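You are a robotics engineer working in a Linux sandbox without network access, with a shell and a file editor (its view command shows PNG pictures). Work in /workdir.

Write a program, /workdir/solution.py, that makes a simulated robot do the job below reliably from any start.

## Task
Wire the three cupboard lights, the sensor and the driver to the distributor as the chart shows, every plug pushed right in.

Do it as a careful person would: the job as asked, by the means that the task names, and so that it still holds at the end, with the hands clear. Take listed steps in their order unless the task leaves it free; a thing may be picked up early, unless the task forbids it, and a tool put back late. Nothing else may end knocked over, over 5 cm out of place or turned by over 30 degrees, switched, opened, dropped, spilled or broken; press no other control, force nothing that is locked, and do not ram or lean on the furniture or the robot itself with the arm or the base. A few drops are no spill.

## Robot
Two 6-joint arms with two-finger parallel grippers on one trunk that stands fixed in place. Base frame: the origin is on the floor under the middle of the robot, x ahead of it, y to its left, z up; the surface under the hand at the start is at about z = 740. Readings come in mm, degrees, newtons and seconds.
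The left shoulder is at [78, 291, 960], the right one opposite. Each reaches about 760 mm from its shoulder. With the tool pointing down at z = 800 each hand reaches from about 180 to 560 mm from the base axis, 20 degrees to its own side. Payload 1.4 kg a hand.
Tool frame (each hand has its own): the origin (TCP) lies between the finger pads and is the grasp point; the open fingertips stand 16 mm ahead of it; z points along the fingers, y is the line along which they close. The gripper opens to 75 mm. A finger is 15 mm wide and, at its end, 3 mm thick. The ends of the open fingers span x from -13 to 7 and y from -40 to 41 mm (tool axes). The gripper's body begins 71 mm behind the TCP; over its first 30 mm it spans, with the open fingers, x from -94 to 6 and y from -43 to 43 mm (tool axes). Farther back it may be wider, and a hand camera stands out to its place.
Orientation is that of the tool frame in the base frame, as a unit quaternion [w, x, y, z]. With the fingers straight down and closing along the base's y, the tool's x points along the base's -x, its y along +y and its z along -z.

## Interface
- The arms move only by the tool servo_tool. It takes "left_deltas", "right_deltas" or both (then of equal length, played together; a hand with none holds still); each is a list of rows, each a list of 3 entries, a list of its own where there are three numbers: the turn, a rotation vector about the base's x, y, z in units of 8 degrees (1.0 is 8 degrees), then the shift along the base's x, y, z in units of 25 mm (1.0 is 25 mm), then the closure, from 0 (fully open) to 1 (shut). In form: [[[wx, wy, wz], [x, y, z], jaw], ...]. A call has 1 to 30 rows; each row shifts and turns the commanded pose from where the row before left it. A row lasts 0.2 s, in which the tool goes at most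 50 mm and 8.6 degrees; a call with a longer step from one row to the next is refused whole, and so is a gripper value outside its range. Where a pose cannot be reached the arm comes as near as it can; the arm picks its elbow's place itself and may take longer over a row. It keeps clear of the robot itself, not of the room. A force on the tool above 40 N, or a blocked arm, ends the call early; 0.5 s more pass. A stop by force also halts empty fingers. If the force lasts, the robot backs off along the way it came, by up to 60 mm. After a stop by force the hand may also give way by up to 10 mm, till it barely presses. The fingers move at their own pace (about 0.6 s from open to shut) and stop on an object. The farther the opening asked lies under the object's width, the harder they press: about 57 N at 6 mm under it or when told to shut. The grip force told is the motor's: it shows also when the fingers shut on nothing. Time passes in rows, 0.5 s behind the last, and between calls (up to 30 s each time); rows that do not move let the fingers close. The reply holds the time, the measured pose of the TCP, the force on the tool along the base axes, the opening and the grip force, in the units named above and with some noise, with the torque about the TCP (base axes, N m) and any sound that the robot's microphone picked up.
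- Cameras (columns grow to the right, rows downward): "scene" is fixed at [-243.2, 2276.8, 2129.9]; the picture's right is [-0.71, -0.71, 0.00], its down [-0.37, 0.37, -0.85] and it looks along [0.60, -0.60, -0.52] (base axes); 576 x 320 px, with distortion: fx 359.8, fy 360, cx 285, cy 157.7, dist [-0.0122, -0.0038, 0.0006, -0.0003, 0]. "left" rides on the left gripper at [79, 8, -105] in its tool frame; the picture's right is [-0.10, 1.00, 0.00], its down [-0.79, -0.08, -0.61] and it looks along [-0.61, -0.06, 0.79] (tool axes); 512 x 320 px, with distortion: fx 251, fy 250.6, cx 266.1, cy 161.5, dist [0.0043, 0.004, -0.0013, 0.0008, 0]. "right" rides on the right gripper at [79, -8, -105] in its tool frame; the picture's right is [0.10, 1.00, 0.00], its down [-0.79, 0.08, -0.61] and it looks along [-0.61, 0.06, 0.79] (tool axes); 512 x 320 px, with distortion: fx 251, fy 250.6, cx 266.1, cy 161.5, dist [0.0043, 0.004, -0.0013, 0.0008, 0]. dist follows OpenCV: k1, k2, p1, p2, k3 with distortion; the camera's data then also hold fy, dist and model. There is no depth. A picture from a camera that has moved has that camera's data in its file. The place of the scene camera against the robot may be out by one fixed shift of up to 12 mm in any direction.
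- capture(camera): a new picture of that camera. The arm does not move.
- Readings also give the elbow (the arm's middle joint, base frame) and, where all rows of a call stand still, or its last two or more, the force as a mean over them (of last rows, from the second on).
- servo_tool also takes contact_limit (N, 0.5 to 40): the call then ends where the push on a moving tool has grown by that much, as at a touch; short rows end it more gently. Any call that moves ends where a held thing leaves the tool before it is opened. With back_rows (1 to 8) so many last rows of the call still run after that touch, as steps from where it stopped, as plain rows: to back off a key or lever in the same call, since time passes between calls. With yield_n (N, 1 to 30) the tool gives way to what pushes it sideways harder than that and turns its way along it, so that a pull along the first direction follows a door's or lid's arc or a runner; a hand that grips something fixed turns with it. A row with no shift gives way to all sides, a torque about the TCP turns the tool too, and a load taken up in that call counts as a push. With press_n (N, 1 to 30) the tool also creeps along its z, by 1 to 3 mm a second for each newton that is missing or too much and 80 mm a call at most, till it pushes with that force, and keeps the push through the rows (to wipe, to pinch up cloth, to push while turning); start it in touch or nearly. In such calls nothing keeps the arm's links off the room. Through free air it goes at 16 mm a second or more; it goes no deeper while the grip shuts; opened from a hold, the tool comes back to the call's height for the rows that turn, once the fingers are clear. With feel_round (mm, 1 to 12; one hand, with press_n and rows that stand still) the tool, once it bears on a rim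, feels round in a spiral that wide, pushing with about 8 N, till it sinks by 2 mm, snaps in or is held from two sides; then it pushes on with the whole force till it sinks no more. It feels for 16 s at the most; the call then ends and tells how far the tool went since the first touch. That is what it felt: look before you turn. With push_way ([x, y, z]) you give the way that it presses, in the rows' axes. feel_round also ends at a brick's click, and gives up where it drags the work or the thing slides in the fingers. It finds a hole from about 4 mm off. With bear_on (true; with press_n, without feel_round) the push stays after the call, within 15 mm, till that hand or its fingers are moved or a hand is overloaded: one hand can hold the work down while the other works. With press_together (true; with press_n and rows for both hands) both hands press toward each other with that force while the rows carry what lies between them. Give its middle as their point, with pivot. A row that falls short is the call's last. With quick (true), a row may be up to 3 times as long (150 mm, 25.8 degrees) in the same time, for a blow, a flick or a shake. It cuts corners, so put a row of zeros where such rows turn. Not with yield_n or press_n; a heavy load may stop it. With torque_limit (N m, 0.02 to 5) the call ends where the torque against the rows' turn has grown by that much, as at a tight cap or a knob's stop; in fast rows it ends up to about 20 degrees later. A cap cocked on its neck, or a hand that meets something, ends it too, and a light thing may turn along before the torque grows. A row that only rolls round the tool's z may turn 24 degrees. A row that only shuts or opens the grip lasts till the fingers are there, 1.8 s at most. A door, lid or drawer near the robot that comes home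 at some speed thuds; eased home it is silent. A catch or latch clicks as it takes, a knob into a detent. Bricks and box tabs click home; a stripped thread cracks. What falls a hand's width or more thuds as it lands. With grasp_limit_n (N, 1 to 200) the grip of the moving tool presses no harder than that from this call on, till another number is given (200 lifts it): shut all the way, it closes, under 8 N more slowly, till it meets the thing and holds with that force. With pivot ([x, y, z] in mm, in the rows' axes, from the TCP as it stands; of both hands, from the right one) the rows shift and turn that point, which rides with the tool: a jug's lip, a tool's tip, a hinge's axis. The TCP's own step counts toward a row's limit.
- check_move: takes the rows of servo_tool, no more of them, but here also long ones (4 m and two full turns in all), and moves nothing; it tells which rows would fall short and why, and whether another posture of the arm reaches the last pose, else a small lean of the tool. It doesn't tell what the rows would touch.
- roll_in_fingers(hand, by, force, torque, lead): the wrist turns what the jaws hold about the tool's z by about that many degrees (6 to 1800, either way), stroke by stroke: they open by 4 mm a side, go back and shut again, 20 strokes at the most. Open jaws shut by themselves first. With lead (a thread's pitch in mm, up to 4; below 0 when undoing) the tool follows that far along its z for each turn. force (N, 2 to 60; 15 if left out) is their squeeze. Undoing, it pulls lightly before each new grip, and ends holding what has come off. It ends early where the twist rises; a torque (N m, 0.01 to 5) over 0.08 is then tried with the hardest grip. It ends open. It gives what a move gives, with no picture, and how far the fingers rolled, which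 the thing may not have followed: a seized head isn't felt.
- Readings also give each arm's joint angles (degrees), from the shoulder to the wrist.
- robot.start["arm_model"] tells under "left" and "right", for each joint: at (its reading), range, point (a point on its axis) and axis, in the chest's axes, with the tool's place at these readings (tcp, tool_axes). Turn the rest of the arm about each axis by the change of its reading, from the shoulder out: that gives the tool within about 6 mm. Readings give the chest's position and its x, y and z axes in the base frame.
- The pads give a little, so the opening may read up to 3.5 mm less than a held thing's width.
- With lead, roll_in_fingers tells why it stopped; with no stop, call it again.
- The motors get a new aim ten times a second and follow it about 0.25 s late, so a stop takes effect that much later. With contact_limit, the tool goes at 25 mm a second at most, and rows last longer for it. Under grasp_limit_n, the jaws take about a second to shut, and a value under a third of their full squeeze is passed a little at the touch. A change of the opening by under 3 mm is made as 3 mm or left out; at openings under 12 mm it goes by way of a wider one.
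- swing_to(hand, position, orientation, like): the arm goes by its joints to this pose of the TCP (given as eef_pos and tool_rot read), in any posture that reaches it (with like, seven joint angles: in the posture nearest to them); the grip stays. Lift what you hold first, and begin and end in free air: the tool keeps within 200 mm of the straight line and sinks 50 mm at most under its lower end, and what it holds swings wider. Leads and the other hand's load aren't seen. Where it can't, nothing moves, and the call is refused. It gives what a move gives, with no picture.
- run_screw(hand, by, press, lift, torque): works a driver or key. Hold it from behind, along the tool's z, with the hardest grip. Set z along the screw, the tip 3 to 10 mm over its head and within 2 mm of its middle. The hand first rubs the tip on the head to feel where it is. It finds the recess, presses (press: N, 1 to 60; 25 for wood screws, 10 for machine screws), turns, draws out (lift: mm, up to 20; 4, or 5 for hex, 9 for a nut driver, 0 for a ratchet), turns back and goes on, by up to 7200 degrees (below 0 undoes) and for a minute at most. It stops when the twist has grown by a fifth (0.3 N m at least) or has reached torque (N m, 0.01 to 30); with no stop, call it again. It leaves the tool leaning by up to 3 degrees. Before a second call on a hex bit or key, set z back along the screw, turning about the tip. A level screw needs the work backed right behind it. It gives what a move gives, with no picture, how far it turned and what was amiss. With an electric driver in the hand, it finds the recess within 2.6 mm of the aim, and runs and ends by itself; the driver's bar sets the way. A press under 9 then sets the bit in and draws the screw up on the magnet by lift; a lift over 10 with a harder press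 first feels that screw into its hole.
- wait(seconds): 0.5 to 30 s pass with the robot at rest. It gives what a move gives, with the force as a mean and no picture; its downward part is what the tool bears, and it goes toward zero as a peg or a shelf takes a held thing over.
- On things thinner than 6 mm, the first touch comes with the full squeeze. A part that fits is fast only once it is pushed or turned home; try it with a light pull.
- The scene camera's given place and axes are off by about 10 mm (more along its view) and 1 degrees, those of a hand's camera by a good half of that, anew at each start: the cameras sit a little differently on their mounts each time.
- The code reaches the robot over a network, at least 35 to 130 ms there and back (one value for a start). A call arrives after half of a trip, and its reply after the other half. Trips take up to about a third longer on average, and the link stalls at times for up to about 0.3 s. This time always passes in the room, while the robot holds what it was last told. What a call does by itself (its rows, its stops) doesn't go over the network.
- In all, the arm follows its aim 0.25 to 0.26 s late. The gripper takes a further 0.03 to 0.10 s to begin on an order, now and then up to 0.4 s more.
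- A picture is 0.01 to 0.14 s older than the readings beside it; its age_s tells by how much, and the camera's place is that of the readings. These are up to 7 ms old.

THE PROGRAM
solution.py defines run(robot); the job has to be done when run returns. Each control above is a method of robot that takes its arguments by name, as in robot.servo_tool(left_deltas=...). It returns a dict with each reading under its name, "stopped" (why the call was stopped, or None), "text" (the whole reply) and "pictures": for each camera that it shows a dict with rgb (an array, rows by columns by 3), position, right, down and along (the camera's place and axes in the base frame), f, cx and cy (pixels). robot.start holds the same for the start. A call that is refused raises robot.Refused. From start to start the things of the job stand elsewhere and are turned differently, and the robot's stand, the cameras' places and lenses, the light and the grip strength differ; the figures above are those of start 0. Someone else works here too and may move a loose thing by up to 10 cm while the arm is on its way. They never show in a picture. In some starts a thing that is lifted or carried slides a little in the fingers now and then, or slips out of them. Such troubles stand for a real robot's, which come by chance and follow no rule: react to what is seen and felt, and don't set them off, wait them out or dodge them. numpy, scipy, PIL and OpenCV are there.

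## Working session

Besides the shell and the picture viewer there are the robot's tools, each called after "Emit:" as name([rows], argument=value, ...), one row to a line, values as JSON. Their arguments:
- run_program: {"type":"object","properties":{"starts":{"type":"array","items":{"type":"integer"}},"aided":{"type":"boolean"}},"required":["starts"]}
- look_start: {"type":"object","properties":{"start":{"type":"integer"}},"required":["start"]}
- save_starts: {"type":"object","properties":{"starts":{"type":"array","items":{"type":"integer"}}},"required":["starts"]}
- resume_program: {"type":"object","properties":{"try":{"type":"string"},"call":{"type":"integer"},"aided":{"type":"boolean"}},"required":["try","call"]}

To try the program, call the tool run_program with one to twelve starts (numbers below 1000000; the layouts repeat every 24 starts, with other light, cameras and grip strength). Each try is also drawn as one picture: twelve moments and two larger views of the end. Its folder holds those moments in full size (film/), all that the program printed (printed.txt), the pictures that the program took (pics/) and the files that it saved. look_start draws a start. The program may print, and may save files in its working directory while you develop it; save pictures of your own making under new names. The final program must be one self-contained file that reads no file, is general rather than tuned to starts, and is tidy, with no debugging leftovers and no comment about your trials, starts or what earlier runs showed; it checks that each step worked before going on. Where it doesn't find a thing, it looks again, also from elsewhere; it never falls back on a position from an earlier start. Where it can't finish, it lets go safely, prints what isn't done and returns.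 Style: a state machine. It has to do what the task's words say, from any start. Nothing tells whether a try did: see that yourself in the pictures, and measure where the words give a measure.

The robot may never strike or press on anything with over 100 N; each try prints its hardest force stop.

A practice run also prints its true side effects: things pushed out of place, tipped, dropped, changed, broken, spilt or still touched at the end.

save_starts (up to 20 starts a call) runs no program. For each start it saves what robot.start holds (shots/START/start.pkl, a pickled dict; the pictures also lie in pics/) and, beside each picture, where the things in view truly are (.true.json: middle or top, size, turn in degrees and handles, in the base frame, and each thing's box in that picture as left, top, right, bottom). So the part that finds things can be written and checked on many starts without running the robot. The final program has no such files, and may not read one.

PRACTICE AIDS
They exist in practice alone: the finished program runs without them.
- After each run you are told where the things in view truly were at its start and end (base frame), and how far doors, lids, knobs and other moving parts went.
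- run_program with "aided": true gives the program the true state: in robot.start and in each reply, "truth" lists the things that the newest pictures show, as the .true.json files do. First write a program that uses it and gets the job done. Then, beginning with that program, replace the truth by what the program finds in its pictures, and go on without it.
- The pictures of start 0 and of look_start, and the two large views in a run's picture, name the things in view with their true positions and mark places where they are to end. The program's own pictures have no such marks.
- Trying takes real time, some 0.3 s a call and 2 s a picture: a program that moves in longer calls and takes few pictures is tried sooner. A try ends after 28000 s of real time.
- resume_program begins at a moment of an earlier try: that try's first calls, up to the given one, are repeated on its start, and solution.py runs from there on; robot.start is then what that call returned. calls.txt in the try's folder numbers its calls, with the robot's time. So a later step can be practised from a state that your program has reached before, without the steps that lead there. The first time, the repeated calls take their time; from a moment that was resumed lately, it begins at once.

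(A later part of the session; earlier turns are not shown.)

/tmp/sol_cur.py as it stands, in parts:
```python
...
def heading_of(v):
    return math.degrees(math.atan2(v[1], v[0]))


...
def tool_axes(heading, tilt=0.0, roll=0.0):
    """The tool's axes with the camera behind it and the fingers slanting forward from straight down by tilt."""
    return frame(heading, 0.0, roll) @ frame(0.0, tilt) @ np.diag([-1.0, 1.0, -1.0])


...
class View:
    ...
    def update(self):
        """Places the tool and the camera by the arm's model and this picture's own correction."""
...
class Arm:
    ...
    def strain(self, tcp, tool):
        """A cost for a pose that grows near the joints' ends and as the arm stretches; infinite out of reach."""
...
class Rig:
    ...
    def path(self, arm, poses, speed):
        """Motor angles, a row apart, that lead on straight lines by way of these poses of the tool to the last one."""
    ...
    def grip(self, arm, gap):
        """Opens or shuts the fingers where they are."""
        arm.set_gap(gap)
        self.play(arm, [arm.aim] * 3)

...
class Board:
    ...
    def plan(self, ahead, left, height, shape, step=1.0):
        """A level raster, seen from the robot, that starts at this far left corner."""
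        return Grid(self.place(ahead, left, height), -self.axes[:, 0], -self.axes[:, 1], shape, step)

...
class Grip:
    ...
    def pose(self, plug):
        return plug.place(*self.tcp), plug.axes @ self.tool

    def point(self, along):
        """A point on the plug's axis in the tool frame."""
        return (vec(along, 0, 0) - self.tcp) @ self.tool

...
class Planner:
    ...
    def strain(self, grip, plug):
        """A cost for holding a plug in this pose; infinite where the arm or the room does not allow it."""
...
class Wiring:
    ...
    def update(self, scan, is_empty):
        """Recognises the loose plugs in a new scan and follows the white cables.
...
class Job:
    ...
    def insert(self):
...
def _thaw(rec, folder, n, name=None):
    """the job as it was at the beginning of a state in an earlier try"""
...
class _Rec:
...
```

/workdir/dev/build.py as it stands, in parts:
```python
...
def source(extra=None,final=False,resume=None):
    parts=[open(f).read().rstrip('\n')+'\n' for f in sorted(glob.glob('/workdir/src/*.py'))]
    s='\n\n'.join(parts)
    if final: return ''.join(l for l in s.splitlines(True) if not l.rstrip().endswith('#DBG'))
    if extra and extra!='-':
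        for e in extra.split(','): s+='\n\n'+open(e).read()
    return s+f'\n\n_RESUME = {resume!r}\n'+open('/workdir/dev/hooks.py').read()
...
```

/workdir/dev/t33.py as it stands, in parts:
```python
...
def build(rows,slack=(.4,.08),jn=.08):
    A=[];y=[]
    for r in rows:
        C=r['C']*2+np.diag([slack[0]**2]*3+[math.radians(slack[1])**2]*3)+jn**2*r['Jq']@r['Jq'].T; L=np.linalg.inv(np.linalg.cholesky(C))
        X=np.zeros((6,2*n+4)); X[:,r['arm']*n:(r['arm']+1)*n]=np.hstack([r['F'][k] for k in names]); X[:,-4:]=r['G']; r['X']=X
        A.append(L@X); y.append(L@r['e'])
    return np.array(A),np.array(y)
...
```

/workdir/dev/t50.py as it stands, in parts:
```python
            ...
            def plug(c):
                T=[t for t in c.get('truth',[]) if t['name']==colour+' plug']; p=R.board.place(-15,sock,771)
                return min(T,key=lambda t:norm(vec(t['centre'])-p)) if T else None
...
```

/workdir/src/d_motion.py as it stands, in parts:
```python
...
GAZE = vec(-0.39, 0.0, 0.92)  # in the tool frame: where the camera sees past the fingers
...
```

```bash
cd /workdir; cat src/b_arm.py; cat src/h_plans.py
```

```text
# ----------------------------------------------------------------------------------------------------------------
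# The arm: kinematics, a model of how the hand truly lies, and motion
# ----------------------------------------------------------------------------------------------------------------

JOINTS = [0, 1, 3, 4, 5, 6]
# The model's unknowns: joint offsets, sag under gravity, turn and distance of the camera, shift and lean of the mount.
OFFSET, SAG, CAMERA_TURN, CAMERA_RANGE = slice(0, 6), slice(6, 10), slice(10, 13), 13
SHIFT, LEAN = slice(14, 17), slice(17, 19)
MODEL_MEAN = vec(0.0, 0.1, 0.25, np.zeros(3), 0.2, 0.0, 1.9, 3.4, np.zeros(3), 0.4, 0.0, 0.0, 0.3, 0.0, -0.95)
MODEL_SPREAD = vec(0.9, 0.4, 0.4, 2.0, 2.0, 2.5, 0.1, 0.15, 0.4, 0.8, 0.4, 0.4, 1.0, 1.1, [2.0] * 3, 0.2, 0.4)
GEAR_PLAY = vec(0.18, 0.07, 0.0, 0.0, 0.05, 0.04)
SHOULDER_ROOM, FULL_GAP = 190.0, 75.0
STRAIGHT_ELBOW, SLOW_ELBOW = 32.0, 50.0  # the links stop following the motor at the one, and trail it from the other
PLATFORM = vec(200.0, 0.0, 898.0)  # the hand's bulges (camera, gripper's body, fingers) stay ahead of it or above
BULGES = np.array([(70, 0, -133), (-63, -29, -69), (-63, 29, -69), (0, -15, 0), (0, 15, 0)], float)


class Chain:
    """The kinematics of one arm, as its motors read it."""

    def __init__(self, start, hand):
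        model = start["arm_model"][hand]
        chest, axes = vec(start["chest position"]), nearest_rotation(np.transpose(start["chest axes"]))
        self.at, self.range = vec(model["at"])[JOINTS], np.array(model["range"], float)[JOINTS]
        self.points = np.array(model["point"], float)[JOINTS] @ axes.T + chest
        self.axes = np.array(model["axis"], float)[JOINTS] @ axes.T
        self.axes /= norm(self.axes, 1)[:, None]
        self.tcp = axes @ vec(model["tcp"]) + chest
        self.tool = axes @ nearest_rotation(np.transpose(model["tool_axes"]))

    def forward(self, q):
        """The tool's place and axes, and a point on each joint's axis with that axis."""
        rot, shift = np.eye(3), np.zeros(3)
        points, axes = np.empty((6, 3)), np.empty((6, 3))
        for j, angle in enumerate(np.radians(q - self.at)):
            points[j], axes[j] = rot @ self.points[j] + shift, rot @ self.axes[j]
            rot = rot @ turn(self.axes[j] * angle)
            shift = points[j] - rot @ self.points[j]
        return rot @ self.tcp + shift, rot @ self.tool, points, axes

    def guess(self, tcp, tool):
        """The first posture, swung toward this place and with the hand turned to these axes."""
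        swing = wrap(heading_of(tcp - self.points[0]) - heading_of(self.tcp - self.points[0]))
        spin = heading_of(tool[:, 1]) - heading_of(self.tool[:, 1]) - swing
        return wrap(self.at + vec(swing, np.zeros(4), spin) * self.axes[:, 2])

    def inverse(self, tcp, tool, guess=None):
        """The joint angles nearest to guess for this pose, and by how much they miss it."""
        q, miss = self.guess(tcp, tool) if guess is None else vec(guess), np.inf
        for _ in range(40):
            at, rot, points, axes = self.forward(q)
            error = vec(tcp - at, 200.0 * rotvec_of(tool @ rot.T))
            miss, before = norm(error), miss
            if miss < 0.02 or abs(before - miss) < 0.002 * miss:
                break
            jacobian = np.vstack([np.einsum("jab,jb->aj", skew(axes), at - points), 200.0 * axes.T])
            step = np.degrees(jacobian.T @ np.linalg.solve(jacobian @ jacobian.T + 25.0 * np.eye(6), error))
            q = np.clip(q + step * min(1.0, 20.0 / np.abs(step).max()), self.range[:, 0], self.range[:, 1])
        return q, miss

    def load(self, q):
        """The torque of gravity on each joint, in units of the hand's weight at 300 mm."""
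        tcp, tool, points, axes = self.forward(q)
        masses = ((1, (points[1] + points[2]) / 2, 1.0), (2, (points[2] + points[3]) / 2, 0.8), (3, points[3], 0.4),
                  (5, tcp + tool @ [-15.0, 0.0, -110.0], 1.0))
        torque = np.zeros(6)
        for last, centre, mass in masses:
            arm = centre - points[:last + 1]
            torque[:last + 1] += mass * (axes[:last + 1, 1] * arm[:, 0] - axes[:last + 1, 0] * arm[:, 1])
        return torque / 300.0


class Arm:
    """What is known about one arm: its readings, the pose last commanded and the model of its errors."""

    def __init__(self, start, hand):
        self.hand, self.side = hand, 1.0 if hand == "left" else -1.0
        self.chain = Chain(start, hand)
        self.model = MODEL_MEAN.copy()
        self.read(start)
        self.aim = self.q.copy()
        self.jaw = 0.0
        picture = start["pictures"][hand]
        tcp, tool = self.chain.forward(self.q)[:2]
        self.lens_axes = nearest_rotation(tool.T @ np.transpose([picture[k] for k in ("right", "down", "along")]))
        self.eye = self.told_eye = tool.T @ (vec(picture["position"]) - tcp)
        self.hand_margin = 22

    def read(self, reply):
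        joints = vec(reply[self.hand + "_joint angles"])[JOINTS]
        tcp, tool = vec(reply[self.hand + "_eef_pos"]), from_quaternion(reply[self.hand + "_tool_rot"])
        at, rot, points, axes = self.chain.forward(joints)
        jacobian = np.vstack([np.einsum("jab,jb->aj", skew(axes), at - points) / 0.15, axes.T / 0.0012])
        error = vec((tcp - at) / 0.15, rotvec_of(tool @ rot.T) / 0.0012)
        self.q = joints + np.degrees(np.linalg.solve(jacobian.T @ jacobian + np.eye(6) / 0.0008 ** 2,
                                                     jacobian.T @ error))
        self.gap, self.force = float(reply[self.hand + "_finger_gap"]), vec(reply[self.hand + "_ft_force"])

    def read_picture(self, picture):
        """Takes the posture from the camera's place, since the arm creeps on for a moment after a move."""
        tool = nearest_rotation(np.transpose([picture[k] for k in ("right", "down", "along")])) @ self.lens_axes.T
        self.q = self.chain.inverse(vec(picture["position"]) - tool @ self.told_eye, tool, self.q)[0]

    def set_gap(self, gap):
        """Sets the opening that the fingers take in the next move."""
        self.jaw = float(np.clip(1.0 - gap / FULL_GAP, 0.0, 1.0))

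    def posture(self):
        return self.q - GEAR_PLAY * np.tanh(4.0 * (self.aim - self.q))

    def bend(self, q):
        """How far the links stand from the angles that their motors read."""
        return self.model[OFFSET] + vec(0.0, self.model[SAG], 0.0) * self.chain.load(q)

    def mount(self):
        """The turn and the shift that take the arm from where it is told to stand to where it does."""
        lean, foot = turn(np.radians(vec(self.model[LEAN], 0.0))), self.chain.points[0]
        return lean, foot - lean @ foot + self.model[SHIFT]

    def true_pose(self, q=None):
        q = self.posture() if q is None else q
        (tcp, tool), (lean, shift) = self.chain.forward(q + self.bend(q))[:2], self.mount()
        return lean @ tcp + shift, lean @ tool

    def solve(self, tcp, tool, guess=None):
        """The motor angles that truly give this pose, and by how much they miss it."""
        lean, shift = self.mount()
        links, miss = self.chain.inverse((tcp - shift) @ lean, lean.T @ tool, guess)
        return links - self.bend(links - self.bend(links)), miss

    def evasion(self, q):
        """The shortest shift that takes the hand off the robot's own platform in this posture."""
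        tcp, tool = self.chain.forward(q)[:2]
        depths = (PLATFORM - tcp - BULGES @ tool.T)[:, ::2]
        ahead, up = depths[(depths > 0.0).all(1)].max(0, initial=0.0)
        return vec(ahead, 0, 0) if ahead < up else vec(0, 0, up)

    def strain(self, tcp, tool):
        """A cost for a pose that grows near the joints' ends and as the arm stretches; infinite out of reach."""
        q, miss = self.solve(tcp, tool)
        spare = min((q - self.chain.range[:, 0]).min(), (self.chain.range[:, 1] - q).min(), q[2] - STRAIGHT_ELBOW)
        if miss > 0.5 or spare < 2.0 or self.evasion(q).any():
            return math.inf
        shoulder, wrist = self.chain.forward(q)[2][[0, 5]]
        if min(norm((tcp - shoulder)[:2]), norm((wrist - shoulder)[:2])) < SHOULDER_ROOM:
            return math.inf
        return 5.0 / spare + max(SLOW_ELBOW + 10.0 - q[2], 0.0) / 20.0

    def reaches(self, point):
        """Whether the fingers get to a place on the table when they slant toward it."""
        slant = tool_axes(heading_of(point - self.chain.points[0]), 42.0)
        return self.strain(point - slant @ FINGERTIP, slant) < math.inf

    def camera(self):
        """The camera's place and axes in the tool frame; it is turned about the fingertips, which it sees."""
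        spin, lever = turn(np.radians(self.model[CAMERA_TURN])), self.eye - FINGERTIP
        return FINGERTIP + spin @ lever * (1.0 + self.model[CAMERA_RANGE] / norm(lever)), spin @ self.lens_axes

    def camera_jacobian(self, view):
        """How the camera shifts (mm) and turns (radians) with each unknown of the model."""
        points, axes = self.chain.forward(view.posture + self.bend(view.posture))[2:]
        unit = math.radians(1.0)
        jacobian = np.zeros((6, len(self.model)))
        jacobian[:, OFFSET] = unit * np.hstack([np.cross(axes, view.eye - points), axes]).T
        jacobian[:, SAG] = jacobian[:, 1:5] * self.chain.load(view.posture)[1:5]
        lever = view.eye - view.tcp - view.tool @ FINGERTIP
        jacobian[:, CAMERA_TURN] = unit * np.hstack([np.cross(view.tool.T, lever), view.tool.T]).T
        jacobian[:3, CAMERA_RANGE] = lever / norm(lever)
        jacobian[:3, SHIFT] = np.eye(3)
        jacobian[:, LEAN] = unit * np.hstack([np.cross(np.eye(2, 3), view.eye - points[0]), np.eye(2, 3)]).T
        return jacobian
# ----------------------------------------------------------------------------------------------------------------
# Plans: how to take a plug, and where to lay it down first if no hand can bring it to its socket as it lies
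# ----------------------------------------------------------------------------------------------------------------

OPEN_GAP = 22.0
STOWED, LAID, BOWED = -45.0, -68.0, -120.0  # how far ahead a plug may be put down
BOW_PULL = 45.0  # how far a lead's other plug is at least dragged along when the lead is drawn into a bow
ARCH = -140.0  # the cable of a seated plug hangs over the table up to here
# Where the fingertips may take a plug: to do what, how far along it, how high up, how wide open, at what cost.
Hold = collections.namedtuple("Hold", "action along height gap cost")
BODY_HOLDS = (Hold("PICK", -3.0, 3.0, OPEN_GAP, 0.0), Hold("PICK", -7.0, 4.8, OPEN_GAP, 0.6),
              Hold("PICK", 2.0, 4.8, OPEN_GAP, 0.8))
ASLANT = Hold("PICK", -3.0, 3.0, 29.0, 2.0)  # the closing fingers turn a plug that lies at the edge of reach
END_TO_END = Hold("DRAW", 0.0, 4.9, 36.0, 4.5)  # pinches the corners of a plug that has no room at its sides
BY_THE_CABLE = Hold("TUG", 0.0, 0.7, 20.0, 4.5)
DRAW, TUGS = 32.0, (70.0, 105.0, 140.0)  # how far a plug is drawn out by its corners, and how far its cable is pulled
TUG_LEANS = ((10, 0), (-10, 0), (30, 0), (42, 0), *itertools.product((5, 25), (-12, 12)))  # tilt and roll
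CAMERA_BOX = np.array(list(itertools.product((63.0, 95.0), (-26.0, 26.0), (-121.0, -89.0))))


@functools.lru_cache(maxsize=None)
def hand_points(gap):
    """Points all over the fingers, the gripper's body and the camera, in the tool frame."""
    return np.array([a + part * (b - a) for piece in finger_slices(gap) + [CAMERA_BOX]
                     for a, b in itertools.combinations(piece, 2) for part in (0.0, 0.15, 0.35, 0.65, 1.0)])


def seat(board, colour, left, height=SOCKET_HEIGHT, out=0.0, lean=(0.0, 0.0)):
    """A plug with its pin in line with a socket, so far out of it, and leaning by a pitch and a roll."""
    axes = frame(board.heading, *lean)
    return Plug(colour, board.place(PIN[colour] - out, left, height) - (HALF_LENGTH + PIN[colour]) * axes[:, 0], axes)


class Grip:
    """A way to hold a plug: the pose of an arm's tool in the plug's frame."""

    def __init__(self, arm, tcp, tool, hold):
        self.arm, self.tcp, self.tool, self.hold = arm, tcp, tool, hold

    @classmethod
    def astride(cls, arm, tool, hold, side=0.0):
        """The grip with the fingertips on both sides of a lying plug."""
        tips = [(x, y * hold.gap, FINGERTIP[2]) for x in (FINGER[0][1], FINGER_BACK) for y in (-0.5, 0.5)] @ tool.T
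        lowest = vec(tips.mean(0)[:2], tips[:, 2].min())
        return cls(arm, vec(hold.along, side, hold.height - HALF_WIDTH) - lowest, tool, hold)

    def closed(self, tcp, tool, plug):
        """The grip that comes of shutting the fingers in this pose, which centre and straighten the plug."""
        ahead = plug.axes[:, 0] @ tool * [1, 0, 1]
        ahead, side = ahead / norm(ahead), vec(0, np.sign(self.tool[1, 1]), 0)
        axes = np.array([ahead, side, np.cross(ahead, side)])
        return Grip(self.arm, axes @ ((tcp - plug.centre) @ tool * [1, 0, 1]), axes, self.hold)

    def tipped(self, pitch, shift):
        """The same grip on a plug that sits with its nose raised by pitch and its middle moved by shift."""
        spin = frame(0.0, pitch)
        return Grip(self.arm, (self.tcp - shift) @ spin, spin.T @ self.tool, self.hold)

    def likeness(self, other):
        """How much of this grip's failure is to be feared for another: from 0 to 1."""
        same_spot = (self.hold.action == other.hold.action) * math.exp(-abs(self.hold.along - other.hold.along) / 8.0)
        same_pose = self.arm is other.arm and np.trace(self.tool.T @ other.tool) > 2.8
        return 0.7 * same_spot + 0.3 * same_pose

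    def is_holding(self):
        """Whether the fingers stand as far apart as a plug is thick across its faces or its edges."""
        return 10.5 < self.arm.gap < 13.6 or 15.8 < self.arm.gap < 17.8

    def check(self):
        if not self.is_holding():
            raise Trouble("the plug has slipped out")

    def pose(self, plug):
        return plug.place(*self.tcp), plug.axes @ self.tool

    def point(self, along):
        """A point on the plug's axis in the tool frame."""
        return (vec(along, 0, 0) - self.tcp) @ self.tool

    def below(self, plug):
        """The plug in the hand as it would lie on the table straight below."""
        tcp, tool = self.arm.true_pose()
        return Plug(plug.colour, vec((tcp + tool @ self.point(0.0))[:2], TABLE + HALF_WIDTH),
                    frame(heading_of(tool @ self.tool[0])), plug.fit, plug.surety)


class Plan:
    """Take a plug with a grip, then lay it down as goal shows or, with no goal, plug it in with this lean."""

    def __init__(self, cost, grip, lean=(0.0, 0.0), goal=None):
        self.cost, self.grip, self.lean, self.goal = cost, grip, lean, goal

    def __bool__(self):
        return bool(self.cost < math.inf)


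def cheapest(plans):
    return min(plans, key=lambda plan: plan.cost, default=Plan(math.inf, None))


def distance(points, plug, below=0.0, cable=0.0):
    """How near these points come to a plug with so much of its cable, or to the space that reaches so far below."""
    along, left, up = ((points - plug.centre) @ plug.axes).T
    radius = np.interp(-along - HALF_LENGTH, (2.0, 3.0, TAIL), (HALF_WIDTH, 4.0, 3.0))
    return np.maximum.reduce([along - HALF_LENGTH - 2.0, -along - HALF_LENGTH - TAIL - cable, np.abs(left) - radius,
                              up - radius, -up - radius - below]).min()


class Planner:
    """Finds plans for one end's plug among the other plugs, loose and seated. It shuns the grips that have failed."""

    def __init__(self, arms, board, step, plug, loose, seated):
        self.arms, self.board, self.plug, self.loose, self.seated = arms, board, plug, loose, seated
        self.end, self.socket, self.side = step.end, step.socket, math.copysign(1.0, step.socket - step.other_socket)
        self.behind = plug.colour != RED and self.socket > DRIVER and board.local(plug.centre)[0] > -62.0
        self.handicap = self.cover(plug) + 3.5 * (not step.end.in_sight)
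        self.needs_bow = not (step.end.handled or step.end.balks) and self.may_stray(step.other)

    def may_stray(self, other):
        """Whether a lead's other plug could be pushed along the plate and out of reach, unless the lead is bowed."""
        is_loose = other is not None and other.socket is None and other.in_sight
        is_by_plate = is_loose and other.colour == WHITE and self.board.local(other.plug.centre)[0] > STOWED
        return is_by_plate and not any(arm.reaches(other.plug.place(100.0)) for arm in self.arms)

    def cover(self, plug):
        """A cost for a lying plug that is under a seated one, or whose lead runs behind the driver's cable."""
        body, beyond = plug.place(BODY[:, 0]), DRIVER - self.board.local(plug.centre)[1]
        under = sum(np.interp(distance(body, other, 35.0, 20.0), (8.0, 14.0), (6.0, 0.0)) for other in self.seated)
        return under + self.behind * np.interp(beyond, (-35.0, -15.0, 80.0), (0.0, 8.0, 12.0))

    def risk(self, grip):
        failures = sum(failure.likeness(grip) for failure in self.end.failures)
        return grip.hold.cost + 3.5 * failures + self.handicap * (grip.hold.action != "TUG")

    def turn_needed(self, plug):
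        """By how much a plug has to turn to face the board, the way round that leaves no loop in its cable."""
        overshoot = 110.0 if self.end.handled < 4 else 180.0
        return -self.side * ((self.side * (plug.heading - self.board.heading) + overshoot) % 360.0 - overshoot)

    def entries(self):
        return {hold: list(self.ways_in(hold)) for hold in BODY_HOLDS}

    def strain(self, grip, plug):
        """A cost for holding a plug in this pose; infinite where the arm or the room does not allow it."""
        tcp, tool = grip.pose(plug)
        local = hand_points(round(grip.hold.gap))
        points = tcp + local @ tool.T
        margin = 0.04 * (FINGERTIP[2] - local[:, 2])
        loose, seated = [[other for other in plugs if norm(other.centre - tcp) < 150.0]
                         for plugs in (self.loose, self.seated)]
        if ((self.board.clearance(points) < margin).any()
                or any(distance(points, other, 35.0, 3.0) < 1.5 for other in seated)):
            return math.inf
        crowding = sum(np.interp(distance(points, other), (0.0, 2.0, 5.0), (15.0, 2.5, 0.0)) for other in loose)
        crowding += sum(2.5 * (distance(points, other, 35.0, 20.0) < 1.0) for other in seated)
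        return grip.arm.strain(tcp, tool) + crowding

    def way_in(self, grip, pitch=0.0):
        """The best roll with which a grip can push the plug, pitched by so much, into its socket."""
        best = cheapest([])
        for roll in (0, -12, 12, -24, 24, -36, 36):
            if best.cost > 1.2 + abs(roll) / 20.0:
                lean = (pitch, roll)
                ends = [seat(self.board, self.plug.colour, self.socket, out=out, lean=lean) for out in (0.0, 35.0)]
                strain = max(self.strain(grip, end) for end in ends)
                best = cheapest([best, Plan(strain + abs(roll) / 10.0, grip, lean)])
        return best

    def ways_in(self, hold):
        """The grips in which an arm can take the plug to its socket."""
        for arm, tilt in itertools.product(self.arms, (26, 18, 34, 10, 42)):
            plan = self.way_in(Grip.astride(arm, tool_axes(0.0, tilt), hold))
            if plan:
                yield Plan(plan.cost + abs(tilt - 27.0) / 20.0, plan.grip, plan.lean)

    def direct(self):
        """The best plan that takes the plug straight to the socket."""
        ways = itertools.chain(*self.entries.values()) if abs(self.turn_needed(self.plug)) <= 180.0 else []
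        return cheapest(Plan(way.cost + self.risk(way.grip) + self.strain(way.grip, self.plug), way.grip, way.lean)
                        for way in ways)

    def onward(self, goal):
        """What it will cost to take the plug to the socket once it lies in this pose."""
        ways = self.entries[BODY_HOLDS[0]] if abs(self.turn_needed(goal)) <= 180.0 else []
        return min((way.cost + self.strain(way.grip, goal) for way in ways), default=math.inf)

    def grips(self):
        """The grips that can lift the plug, whichever way round, as plans without a goal."""
        poses = [*itertools.product(BODY_HOLDS, (0, 180), (10, -10, 30, 42)),
                 *itertools.product([ASLANT], (-25, 25), (41, 45))]
        for (hold, spin, tilt), arm, roll in itertools.product(poses, self.arms, (0, -14, 14)):
            grip = Grip.astride(arm, tool_axes(spin, tilt, roll), hold)
            yield Plan(self.risk(grip) + abs(tilt - 10) / 30.0 + abs(roll) / 10.0 + self.strain(grip, self.plug), grip)

    def drawings(self):
        """The plans that pinch the plug end to end and draw it off sideways."""
        for arm, way, tilt in itertools.product(self.arms, (-1.0, 1.0), (40, 30, 48)):
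            grip = Grip.astride(arm, tool_axes(90.0 * way, tilt), END_TO_END, -2.0 * way)
            goal = Plug(self.plug.colour, self.plug.place(0.0, -DRAW * way), self.plug.axes)
            if on_table(self.board.local(goal.centre), 22.0):
                strain = max(self.strain(grip, self.plug), arm.strain(*grip.pose(goal)))
                yield Plan(self.risk(grip) + abs(tilt - 40) / 20.0 + strain + self.cover(goal), grip, goal=goal)

    def tugs(self, scan, other, taut):
        """The plans that take the cable where it is clearly seen and pull the plug out by it."""
        board, plug, ways = self.board, self.plug, [180] if self.needs_bow else range(0, 360, 30)
        stage = board.place(-100.0, self.socket, plug.centre[2])
        reach = 190.0 if any(arm.reaches(plug.centre) for arm in self.arms) else 290.0
        for spot in scan.cable(plug, reach) if self.end.in_sight or plug.colour != WHITE else []:
            length, pulls = norm(spot.centre - plug.centre), []
            for pull in (span * level(board.heading + angle) for span in TUGS for angle in ways):
                way = spot.centre + pull - plug.centre
                gain = norm(way) - length
                slack = CABLE[plug.colour] - length - norm(spot.centre + pull - other.centre) if taut else math.inf
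                if on_table(board.local(spot.centre + pull), 25.0) and slack > 0.0 and gain > 25.0:
                    goal = Plug(plug.colour, plug.centre + gain * way / norm(way), plug.axes)
                    waste = norm(pull) - 0.7 * gain
                    pulls.append((norm(goal.centre - stage) / 150.0 + waste / 100.0 + self.cover(goal), pull))
            if not pulls:
                continue
            cost, pull = min(pulls, key=lambda each: each[0])
            cost += length / 150.0 + 1.0 - spot.fit + self.cover(spot)
            cost += 8.0 * scan.clutter(spot.place(*np.meshgrid(np.arange(-15.0, 16.0, 3.0), (-13, -10, -7, 7, 10, 13))))
            hold, goal = BY_THE_CABLE._replace(along=-length), Plug(plug.colour, plug.centre + pull, plug.axes)
            for arm, spin, (tilt, roll) in itertools.product(self.arms, (0, 180), TUG_LEANS):
                tcp, tool = Grip.astride(arm, tool_axes(spin, tilt, roll), BY_THE_CABLE).pose(spot)
                grip = Grip(arm, (tcp - plug.centre) @ plug.axes, plug.axes.T @ tool, hold)
                strain = max(self.strain(grip, plug), arm.strain(*grip.pose(goal)))
                yield Plan(self.risk(grip) + cost + (abs(tilt) - 10) / 50.0 + abs(roll) / 15.0 + strain, grip, goal=goal)

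    def places(self, scan, anchor, taut, arches, stow):
        """Poses to lay the plug down in, each with a cost for the cable's bend, its pull and what lies there.

        The arches are the sockets of other leads. To stow the plug is to lay it close before its own socket.
        """
        board, plug = self.board, self.plug
        footprint = np.meshgrid(np.arange(-24.0, 30.0, 3.0), np.arange(-18.0, 19.0, 3.0))
        needed, limit = self.turn_needed(plug), STOWED if stow else BOWED if self.needs_bow else LAID
        widest = abs(needed) + 10.0 if abs(needed) <= 180.0 else 120.0
        for angle in [0.0, *np.copysign(np.arange(20.0, widest, 15.0), needed)]:
            chord = 110.0 * np.sinc(angle / 360.0)
            natural = plug.centre - 110.0 * level(plug.heading) + chord * level(plug.heading + angle / 2)
            middle = board.place(STOWED - 1.0, self.socket, plug.centre[2]) if stow else natural
            bend = abs(needed - angle) / 40.0 if stow else abs(angle) / 60.0
            for shift in itertools.product(np.arange(-7, 8) * (10.0 if stow else 20.0), repeat=2):
                goal = Plug(plug.colour, middle + board.axes @ vec(shift, 0.0), frame(plug.heading + angle))
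                local = board.local(goal.centre)
                stretch = -math.inf if anchor is None else norm(goal.place(-HALF_LENGTH - TAIL - 25.0) - anchor) + 25.0
                stretch -= CABLE[plug.colour]
                fits = stretch > BOW_PULL if self.needs_bow else not (taut and stretch > -25.0)
                if fits and local[0] < limit and on_table(local, 40.0):
                    covered = (local[0] > ARCH) * sum(max(60.0 - abs(local[1] - left), 0.0) for left in arches) / 8.0
                    yield (norm(shift) / 35.0 + bend + covered + max(stretch, 0.0) / 60.0
                           + 40.0 * scan.clutter(goal.place(*footprint))
                           + 5.0 * any(norm(other.centre - goal.centre) < 40.0 for other in self.loose)), goal

    def detour(self, plans, places):
        """A plan that lays the plug where it can go on to its socket, or else on the way to such a place."""
        plans = sorted(filter(None, plans), key=lambda plan: plan.cost)
        plans = [plan for arm, way in itertools.product(self.arms, (-1, 1)) for plan in
                 [each for each in plans if each.grip.arm is arm and way * each.grip.tool[1, 1] > 0][:3]]
        closed = [plan.grip.closed(*plan.grip.pose(self.plug), self.plug) for plan in plans]

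        def carry(cost, goal):
            return cheapest(Plan(cost + plan.cost + self.strain(grip, goal), plan.grip, goal=goal)
                            for plan, grip in zip(plans, closed))

        best, least = cheapest([]), cheapest(plans).cost
        places = sorted(places, key=lambda place: place[0])
        for cost, goal in places:
            if cost + least >= best.cost - 1.0:
                break
            plan = carry(cost, goal)
            if plan.cost < best.cost:
                spring = math.copysign(5.0 + abs(wrap(goal.heading - self.plug.heading)) / 6.0, -self.turn_needed(goal))
                sprung = Plug(goal.colour, goal.centre, frame(goal.heading + spring))
                plan.cost += max(self.onward(goal), self.onward(sprung))
                best = cheapest([best, plan])
        if best:
            return best
        stage = self.board.place(-110.0, self.socket)
        places = [(0.3 * cost + norm(goal.centre - stage) / 40.0 + abs(self.turn_needed(goal)) / 20.0, goal)
                  for cost, goal in places if norm(goal.centre - self.plug.centre) > 30.0]
        return next(filter(None, (carry(*place) for place in sorted(places, key=lambda place: place[0]))), best)
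```

```bash
cd /workdir; grep -n "BOX_TOP" src/*.py | head; cat > dev/t73.py <<'E'
"""which close looks are reachable for far plugs"""
import sys,types; sys.path.insert(0,'/workdir/dev'); import build
m=types.ModuleType('sol'); exec(compile(build.source(),'cur','exec'),m.__dict__); globals().update({k:v for k,v in m.__dict__.items() if not k.startswith('__')})
d='/workdir/runs/053_start467'
for n in (269,301,499,515,594,788):
    rec=m._Rec(None,(d,n)); job,name=m._thaw(rec,d,n,'INSPECT'); grip=job.plan.grip; end=job.end
    heading = heading_of(grip.pose(end.plug)[1][:, 1]) - 90.0; point=end.plug.centre
    print(n,point.round(),round(heading),grip.arm.hand)
    for distance in (205,235,265,300):
        ok=[]
        for swing, lean, arm in itertools.product((0, -20, 20, -45, 45), (0, 12, 25, 40,52), job.arms):
            tool = tool_axes(heading + swing, 3 + lean); tcp = point - tool @ (arm.eye + distance * GAZE)
            s=arm.strain(tcp,tool)
            if s<math.inf: ok.append((arm.hand[0],swing,lean,round(tcp[2]),round(s,1)))
        print('  ',distance,ok[:8])
E
python3 dev/t73.py
```

```text
src/c_calibration.py:6:BOX_TOP = TABLE + 45.0
src/c_calibration.py:84:        for height, on_table in ((0.0, True), (BOX_TOP - TABLE, False)):
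src/c_calibration.py:144:        height = np.where(flat, TABLE, BOX_TOP)
src/d_motion.py:189:            if cost < least and tcp[2] > BOX_TOP + 25.0:
src/e_board.py:72:                grid = cls(around.origin, heading).plan(depth + 20, width + 30, BOX_TOP,
src/e_board.py:148:                                  outside(0.0, BOX_TOP), outside(25.0, BOX_TOP + 6.0)])
src/f_chart.py:30:    points = board.plan(34.0, TERMINALS[digit] + 11.0, BOX_TOP + 1.0, (56, 44), 0.5).points()
src/f_chart.py:67:        return mosaic(views, board.plan(ahead, left, BOX_TOP + 1.0, shape, 0.5).points(), sharpness=16.0)[0]
269 [670.  39. 746.] 14 left
   205 [('l', 0, 40, 804, np.float64(3.1)), ('r', 0, 40, 806, np.float64(2.0)), ('l', 0, 52, 790, np.float64(0.2)), ('r', 0, 52, 793, np.float64(0.1)), ('l', -20, 40, 804, np.float64(0.2)), ('l', -20, 52, 790, np.float64(0.1)), ('r', -20, 52, 793, np.float64(1.2)), ('r', 20, 40, 806, np.float64(1.0))]
   235 [('l', 0, 40, 816, np.float64(0.8)), ('r', 0, 40, 818, np.float64(0.4)), ('l', 0, 52, 797, np.float64(0.1)), ('r', 0, 52, 799, np.float64(0.1)), ('l', -20, 40, 816, np.float64(0.1)), ('l', -20, 52, 797, np.float64(0.1)), ('r', -20, 52, 799, np.float64(0.4)), ('r', 20, 40, 818, np.float64(0.2))]
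   265 [('l', 0, 40, 829, np.float64(0.3)), ('r', 0, 40, 830, np.float64(0.1)), ('l', 0, 52, 803, np.float64(0.1)), ('r', 0, 52, 806, np.float64(0.1)), ('l', -20, 40, 829, np.float64(0.1)), ('r', -20, 40, 830, np.float64(3.4)), ('l', -20, 52, 803, np.float64(0.1)), ('r', -20, 52, 806, np.float64(0.1))]
   300 [('l', 0, 40, 843, np.float64(0.1)), ('r', 0, 40, 845, np.float64(0.1)), ('l', 0, 52, 810, np.float64(0.1)), ('r', 0, 52, 813, np.float64(0.1)), ('l', -20, 25, 878, np.float64(0.9)), ('l', -20, 40, 843, np.float64(0.1)), ('r', -20, 40, 845, np.float64(0.8)), ('l', -20, 52, 810, np.float64(0.1))]
301 [668.  39. 746.] -53 left
   205 [('l', 0, 40, 804, np.float64(0.3)), ('l', 0, 52, 790, np.float64(0.1)), ('l', -20, 52, 790, np.float64(1.0)), ('l', 20, 40, 804, np.float64(0.1)), ('l', 20, 52, 790, np.float64(0.1)), ('l', 45, 40, 804, np.float64(0.2)), ('l', 45, 52, 790, np.float64(0.1)), ('r', 45, 52, 793, np.float64(1.5))]
   235 [('l', 0, 40, 816, np.float64(0.1)), ('l', 0, 52, 797, np.float64(0.1)), ('l', -20, 52, 797, np.float64(0.6)), ('l', 20, 40, 816, np.float64(0.1)), ('l', 20, 52, 797, np.float64(0.1)), ('l', 45, 40, 816, np.float64(0.1)), ('l', 45, 52, 797, np.float64(0.1)), ('r', 45, 52, 799, np.float64(0.5))]
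   265 [('l', 0, 40, 829, np.float64(0.1)), ('l', 0, 52, 803, np.float64(0.1)), ('l', -20, 52, 803, np.float64(0.4)), ('l', 20, 25, 856, np.float64(1.2)), ('l', 20, 40, 829, np.float64(0.1)), ('l', 20, 52, 803, np.float64(0.1)), ('l', 45, 25, 856, np.float64(2.5)), ('l', 45, 40, 829, np.float64(0.1))]
   300 [('l', 0, 25, 878, np.float64(1.7)), ('l', 0, 40, 843, np.float64(0.1)), ('l', 0, 52, 810, np.float64(0.1)), ('l', -20, 40, 843, np.float64(1.7)), ('l', -20, 52, 810, np.float64(0.2)), ('l', 20, 25, 878, np.float64(0.3)), ('l', 20, 40, 843, np.float64(0.1)), ('l', 20, 52, 810, np.float64(0.1))]
499 [ 667. -116.  746.] 34 right
   205 [('r', 0, 40, 806, np.float64(0.1)), ('r', 0, 52, 793, np.float64(0.1)), ('r', -20, 40, 806, np.float64(0.1)), ('r', -20, 52, 793, np.float64(0.1)), ('r', 20, 40, 806, np.float64(0.2)), ('r', 20, 52, 793, np.float64(0.1)), ('r', -45, 40, 806, np.float64(0.1)), ('l', -45, 52, 790, np.float64(1.4))]
   235 [('r', 0, 25, 837, np.float64(1.1)), ('r', 0, 40, 818, np.float64(0.1)), ('r', 0, 52, 799, np.float64(0.1)), ('r', -20, 25, 837, np.float64(0.9)), ('r', -20, 40, 818, np.float64(0.1)), ('r', -20, 52, 799, np.float64(0.1)), ('r', 20, 40, 818, np.float64(0.1)), ('r', 20, 52, 799, np.float64(0.1))]
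   265 [('r', 0, 25, 856, np.float64(0.3)), ('r', 0, 40, 830, np.float64(0.1)), ('r', 0, 52, 806, np.float64(0.1)), ('r', -20, 25, 856, np.float64(0.2)), ('r', -20, 40, 830, np.float64(0.1)), ('r', -20, 52, 806, np.float64(0.1)), ('r', 20, 25, 856, np.float64(2.4)), ('r', 20, 40, 830, np.float64(0.1))]
   300 [('r', 0, 25, 878, np.float64(0.1)), ('r', 0, 40, 845, np.float64(0.1)), ('r', 0, 52, 813, np.float64(0.1)), ('r', -20, 25, 878, np.float64(0.1)), ('r', -20, 40, 845, np.float64(0.1)), ('r', -20, 52, 813, np.float64(0.1)), ('r', 20, 25, 878, np.float64(1.0)), ('r', 20, 40, 845, np.float64(0.1))]
515 [694. -56. 746.] 8 right
   205 [('r', 0, 40, 806, np.float64(0.5)), ('r', 0, 52, 793, np.float64(0.1)), ('l', -20, 52, 790, np.float64(0.5)), ('r', -20, 52, 793, np.float64(0.2)), ('r', 20, 40, 806, np.float64(0.2)), ('r', 20, 52, 793, np.float64(0.1)), ('l', -45, 52, 790, np.float64(0.2)), ('r', 45, 40, 806, np.float64(1.9))]
   235 [('r', 0, 40, 818, np.float64(0.1)), ('r', 0, 52, 799, np.float64(0.1)), ('r', -20, 40, 818, np.float64(1.1)), ('l', -20, 52, 797, np.float64(0.1)), ('r', -20, 52, 799, np.float64(0.1)), ('r', 20, 40, 818, np.float64(0.1)), ('r', 20, 52, 799, np.float64(0.1)), ('l', -45, 40, 816, np.float64(0.9))]
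   265 [('r', 0, 40, 830, np.float64(0.1)), ('l', 0, 52, 803, np.float64(1.3)), ('r', 0, 52, 806, np.float64(0.1)), ('l', -20, 40, 829, np.float64(0.6)), ('r', -20, 40, 830, np.float64(0.4)), ('l', -20, 52, 803, np.float64(0.1)), ('r', -20, 52, 806, np.float64(0.1)), ('r', 20, 40, 830, np.float64(0.1))]
   300 [('r', 0, 25, 878, np.float64(2.1)), ('r', 0, 40, 845, np.float64(0.1)), ('l', 0, 52, 810, np.float64(0.4)), ('r', 0, 52, 813, np.float64(0.1)), ('l', -20, 40, 843, np.float64(0.1)), ('r', -20, 40, 845, np.float64(0.1)), ('l', -20, 52, 810, np.float64(0.1)), ('r', -20, 52, 813, np.float64(0.1))]
594 [ 669. -117.  746.] 59 right
   205 [('r', 0, 40, 806, np.float64(0.5)), ('r', 0, 52, 793, np.float64(0.1)), ('r', -20, 40, 806, np.float64(0.1)), ('r', -20, 52, 793, np.float64(0.1)), ('r', -45, 40, 806, np.float64(0.1)), ('r', -45, 52, 793, np.float64(0.1))]
   235 [('r', 0, 40, 818, np.float64(0.2)), ('r', 0, 52, 799, np.float64(0.1)), ('r', -20, 25, 837, np.float64(1.5)), ('r', -20, 40, 818, np.float64(0.1)), ('r', -20, 52, 799, np.float64(0.1)), ('r', -45, 25, 837, np.float64(0.9)), ('r', -45, 40, 818, np.float64(0.1)), ('r', -45, 52, 799, np.float64(0.1))]
   265 [('r', 0, 40, 830, np.float64(0.1)), ('r', 0, 52, 806, np.float64(0.1)), ('r', -20, 25, 856, np.float64(0.6)), ('r', -20, 40, 830, np.float64(0.1)), ('r', -20, 52, 806, np.float64(0.1)), ('r', -45, 25, 856, np.float64(0.2)), ('r', -45, 40, 830, np.float64(0.1)), ('r', -45, 52, 806, np.float64(0.1))]
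   300 [('r', 0, 40, 845, np.float64(0.1)), ('r', 0, 52, 813, np.float64(0.1)), ('r', -20, 25, 878, np.float64(0.2)), ('r', -20, 40, 845, np.float64(0.1)), ('r', -20, 52, 813, np.float64(0.1)), ('r', -45, 25, 878, np.float64(0.1)), ('r', -45, 40, 845, np.float64(0.1)), ('r', -45, 52, 813, np.float64(0.1))]
788 [657. -16. 746.] 48 right
   205 [('r', 0, 40, 806, np.float64(0.2)), ('r', 0, 52, 793, np.float64(0.1)), ('r', -20, 40, 806, np.float64(0.1)), ('r', -20, 52, 793, np.float64(0.1)), ('r', 20, 40, 806, np.float64(3.2)), ('r', 20, 52, 793, np.float64(0.2)), ('l', -45, 40, 804, np.float64(1.8)), ('r', -45, 40, 806, np.float64(0.3))]
   235 [('r', 0, 40, 818, np.float64(0.1)), ('r', 0, 52, 799, np.float64(0.1)), ('r', -20, 40, 818, np.float64(0.1)), ('r', -20, 52, 799, np.float64(0.1)), ('r', 20, 40, 818, np.float64(1.0)), ('r', 20, 52, 799, np.float64(0.1)), ('l', -45, 40, 816, np.float64(0.6)), ('r', -45, 40, 818, np.float64(0.1))]
   265 [('r', 0, 40, 830, np.float64(0.1)), ('r', 0, 52, 806, np.float64(0.1)), ('r', -20, 25, 856, np.float64(1.3)), ('r', -20, 40, 830, np.float64(0.1)), ('r', -20, 52, 806, np.float64(0.1)), ('r', 20, 40, 830, np.float64(0.4)), ('r', 20, 52, 806, np.float64(0.1)), ('l', -45, 40, 829, np.float64(0.2))]
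   300 [('r', 0, 25, 878, np.float64(0.9)), ('r', 0, 40, 845, np.float64(0.1)), ('r', 0, 52, 813, np.float64(0.1)), ('r', -20, 25, 878, np.float64(0.4)), ('r', -20, 40, 845, np.float64(0.1)), ('r', -20, 52, 813, np.float64(0.1)), ('r', 20, 40, 845, np.float64(0.2)), ('r', 20, 52, 813, np.float64(0.1))]
```

```bash
cd /workdir; grep "scan black" runs/053_start467/log.txt | cut -c1-200; grep -h "^.*board " runs/053_start467/log.txt | head -2; sed -n 1,60p src/e_board.py
```

```text
[86 123s] scan black 2 [([-71.0, -7.0], -136, 1.6, 1.2), ([-65.0, 296.0], 40, 1.1, 0.7)]
[100 144s] scan black 2 [([-70.0, -7.0], -136, 1.5, 1.2), ([-65.0, 295.0], 40, 1.0, 0.6)]
[116 167s] scan black 2 [([-71.0, -6.0], -136, 1.5, 1.1), ([-65.0, 296.0], 41, 1.3, 0.8), ([-205.0, -325.0], -57, 0.9, 0.5)]
[149 234s] scan black 2 [([-70.0, 103.0], -69, 1.5, 1.4), ([-58.0, 338.0], 2, 1.1, 0.2), ([-166.0, -379.0], -9, 1.0, 0.8)]
[210 358s] scan black 2 [([-70.0, 102.0], -71, 1.4, 1.4), ([-57.0, 337.0], 6, 1.1, 0.5)]
[269 471s] scan black 2 [([-74.0, 98.0], -71, 1.5, 1.3), ([-57.0, 335.0], 5, 1.1, 0.4)]
[285 502s] scan black 2 [([-75.0, 98.0], -69, 1.2, 1.2), ([-57.0, 335.0], 7, 1.1, 0.5)]
[301 525s] scan black 2 [([-75.0, 99.0], -67, 1.5, 1.2), ([-162.0, -364.0], -105, 1.2, 1.0), ([-60.0, 335.0], 6, 1.1, 0.5)]
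[317 556s] scan black 2 [([-74.0, 98.0], -71, 1.3, 1.1), ([-57.0, 334.0], 8, 1.0, 0.6)]
[333 579s] scan black 2 [([-74.0, 99.0], -67, 1.3, 1.1), ([-58.0, 336.0], 8, 1.1, 0.8)]
[365 646s] scan black 2 [([-75.0, 99.0], -68, 1.3, 1.1), ([-58.0, 335.0], 11, 1.2, 0.7)]
[417 742s] scan black 2 [([-75.0, 99.0], -68, 1.5, 1.4), ([-60.0, 334.0], 7, 1.2, 0.7), ([-196.0, -336.0], -60, 1.0, 0.4)]
[448 806s] scan black 2 [([-75.0, 99.0], -67, 1.5, 1.2), ([-163.0, -364.0], -104, 1.3, 1.2), ([-59.0, 334.0], 3, 1.1, 0.2)]
[499 896s] scan black 2 [([-75.0, 99.0], -68, 1.5, 1.3), ([-163.0, -364.0], -104, 1.2, 1.2), ([-58.0, 335.0], 4, 1.2, 0.5)]
[515 923s] scan black 2 [([-75.0, 98.0], -69, 1.2, 1.1), ([-58.0, 334.0], 8, 1.1, 0.7)]
[533 953s] scan black 2 [([-74.0, 99.0], -68, 1.4, 1.2), ([-59.0, 333.0], 10, 1.0, 0.8)]
[561 1015s] scan black 2 [([-120.0, 209.0], -6, 1.4, 1.1), ([-76.0, 93.0], -22, 1.3, 1.5)]
[594 1080s] scan black 2 [([-75.0, 92.0], -23, 1.3, 1.4), ([-50.0, 140.0], -52, 1.1, 1.1)]
[612 1108s] scan black 2 [([-76.0, 92.0], -23, 1.4, 1.3), ([-50.0, 140.0], -52, 1.3, 0.9)]
[643 1160s] scan black 2 [([-77.0, 92.0], -22, 1.3, 1.2), ([-51.0, 141.0], -54, 1.2, 0.9)]
[734 1351s] scan black 2 [([-82.0, 84.0], -49, 1.4, 1.0), ([-54.0, 143.0], -71, 1.2, 1.1), ([-7.0, -28.0], -135, 0.9, 0.0)]
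[788 1448s] scan black 2 [([-82.0, 84.0], -49, 1.4, 1.1), ([-54.0, 144.0], -71, 1.3, 0.9), ([-7.0, -28.0], -135, 0.7, 0.1)]
[806 1482s] scan black 2 [([-82.0, 85.0], -48, 1.6, 1.4), ([-55.0, 145.0], -71, 1.3, 1.2)]
[822 1516s] scan black 2 [([-83.0, 84.0], -48, 1.4, 1.1), ([-54.0, 145.0], -71, 1.3, 1.0)]
[838 1548s] scan black 2 [([-83.0, 85.0], -49, 1.4, 1.2), ([-55.0, 145.0], -71, 1.3, 0.9)]
[866 1601s] scan black 2 [([-79.0, 69.0], -59, 1.4, 1.1), ([-54.0, 148.0], -69, 1.3, 0.9)]
[896 1664s] scan black 2 [([-93.0, 46.0], -47, 1.5, 1.1), ([-34.0, 141.0], -44, 1.1, 0.6), ([-6.0, -215.0], 46, 0.6, 0.4)]
[945 1757s] scan black 2 [([-101.0, 46.0], -88, 1.4, 1.1), ([-29.0, 180.0], -66, 1.1, 0.7)]
[991 1838s] scan black 1 [([-29.0, 186.0], -61, 1.2, 0.6)]
[1052 1949s] scan black 0 []
[1109 2046s] scan black 0 [([-162.0, -368.0], -116, 1.0, 0.7)]
[22 24s] board [ 498.11 -330.9     0.  ] -46.0 0.69462746
[68 92s] board [ 495.39 -330.43    0.  ] -45.77 [-2.23 -1.63  0.    0.09] 87 86 0.54
# ----------------------------------------------------------------------------------------------------------------
# The board. Its frame: ahead of the boxes' faces, to the left of the distributor's middle, and height
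# ----------------------------------------------------------------------------------------------------------------

SOCKET_HEIGHT, PLATE_TOP = TABLE + 31.0, TABLE + 18.0
PLATE = (-4.0, -276.0, 344.0)  # front, right end, left end
LAMPS = (297.0, 213.0, -223.0)
SENSOR, DRIVER = 139.0, -144.0
TERMINALS = {"S": 80.0, "1": 48.0, "2": 16.0, "3": -16.0, "4": -48.0, "IN": -80.0}
# Each box as (middle, width, depth, brightness).
BOXES = [(left, 70, 80, 0.55) for left in LAMPS] + [(SENSOR, 50, 50, -0.4), (0, 200, 56, 1.0), (DRIVER, 60, 110, 1.0)]
BACK_WALL = 112.0  # the chart and other tall things stand behind this


def mosaic(views, points, image_of=lambda view: view.log, sharpness=4.0, least=0.0):
    """What the views show at these points, the near and steep ones counting most, and how well each point is seen."""
    total, weights, best = 0.0, 1e-12, 0.0
    for view in views:
        values, seen = view.sample(points, image_of(view))
        offset = view.eye - points
        quality = seen * np.maximum(200.0 * offset[..., 2] / (offset ** 2).sum(-1), 0.0)
        weight = (quality > least) * quality ** sharpness
        total, weights, best = total + values * weight[..., None], weights + weight, np.maximum(best, quality)
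    return (total / weights[..., None]).astype(np.float32), best


def colourfulness(log_rgb):
    return norm(log_rgb - log_rgb.mean(-1, keepdims=True), -1)


class Board:
    """Where the plate with the lamps, the sensor, the distributor and the driver lies."""

    def __init__(self, origin, heading):
        self.origin, self.heading = vec(origin[:2], 0.0), heading

    @property
    def axes(self):
        return frame(self.heading)

    def place(self, ahead, left, height=SOCKET_HEIGHT):
        return self.origin + np.stack(np.broadcast_arrays(ahead, left, height), -1) @ self.axes.T

    def local(self, points):
        return (points - self.origin) @ self.axes

    def plan(self, ahead, left, height, shape, step=1.0):
        """A level raster, seen from the robot, that starts at this far left corner."""
        return Grid(self.place(ahead, left, height), -self.axes[:, 0], -self.axes[:, 1], shape, step)

    @staticmethod
    def pattern(step):
        """The tops of the boxes as (brightness, colourfulness), from 84 mm ahead and 340 mm left."""
        ahead, left = np.meshgrid(84 - np.arange(0, 88, step), 340 - np.arange(0, 604, step), indexing="ij")
        picture = np.zeros(ahead.shape + (2,), np.float32)
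        picture[..., 0] = 0.3
        for middle, width, depth, brightness in BOXES:
            picture[(abs(left - middle) < width / 2) & (ahead > 0) & (ahead < depth), 0] = brightness
        for middle in LAMPS:
            picture[np.hypot(left - middle, ahead - 52) < 25, 0] = 1.1
```

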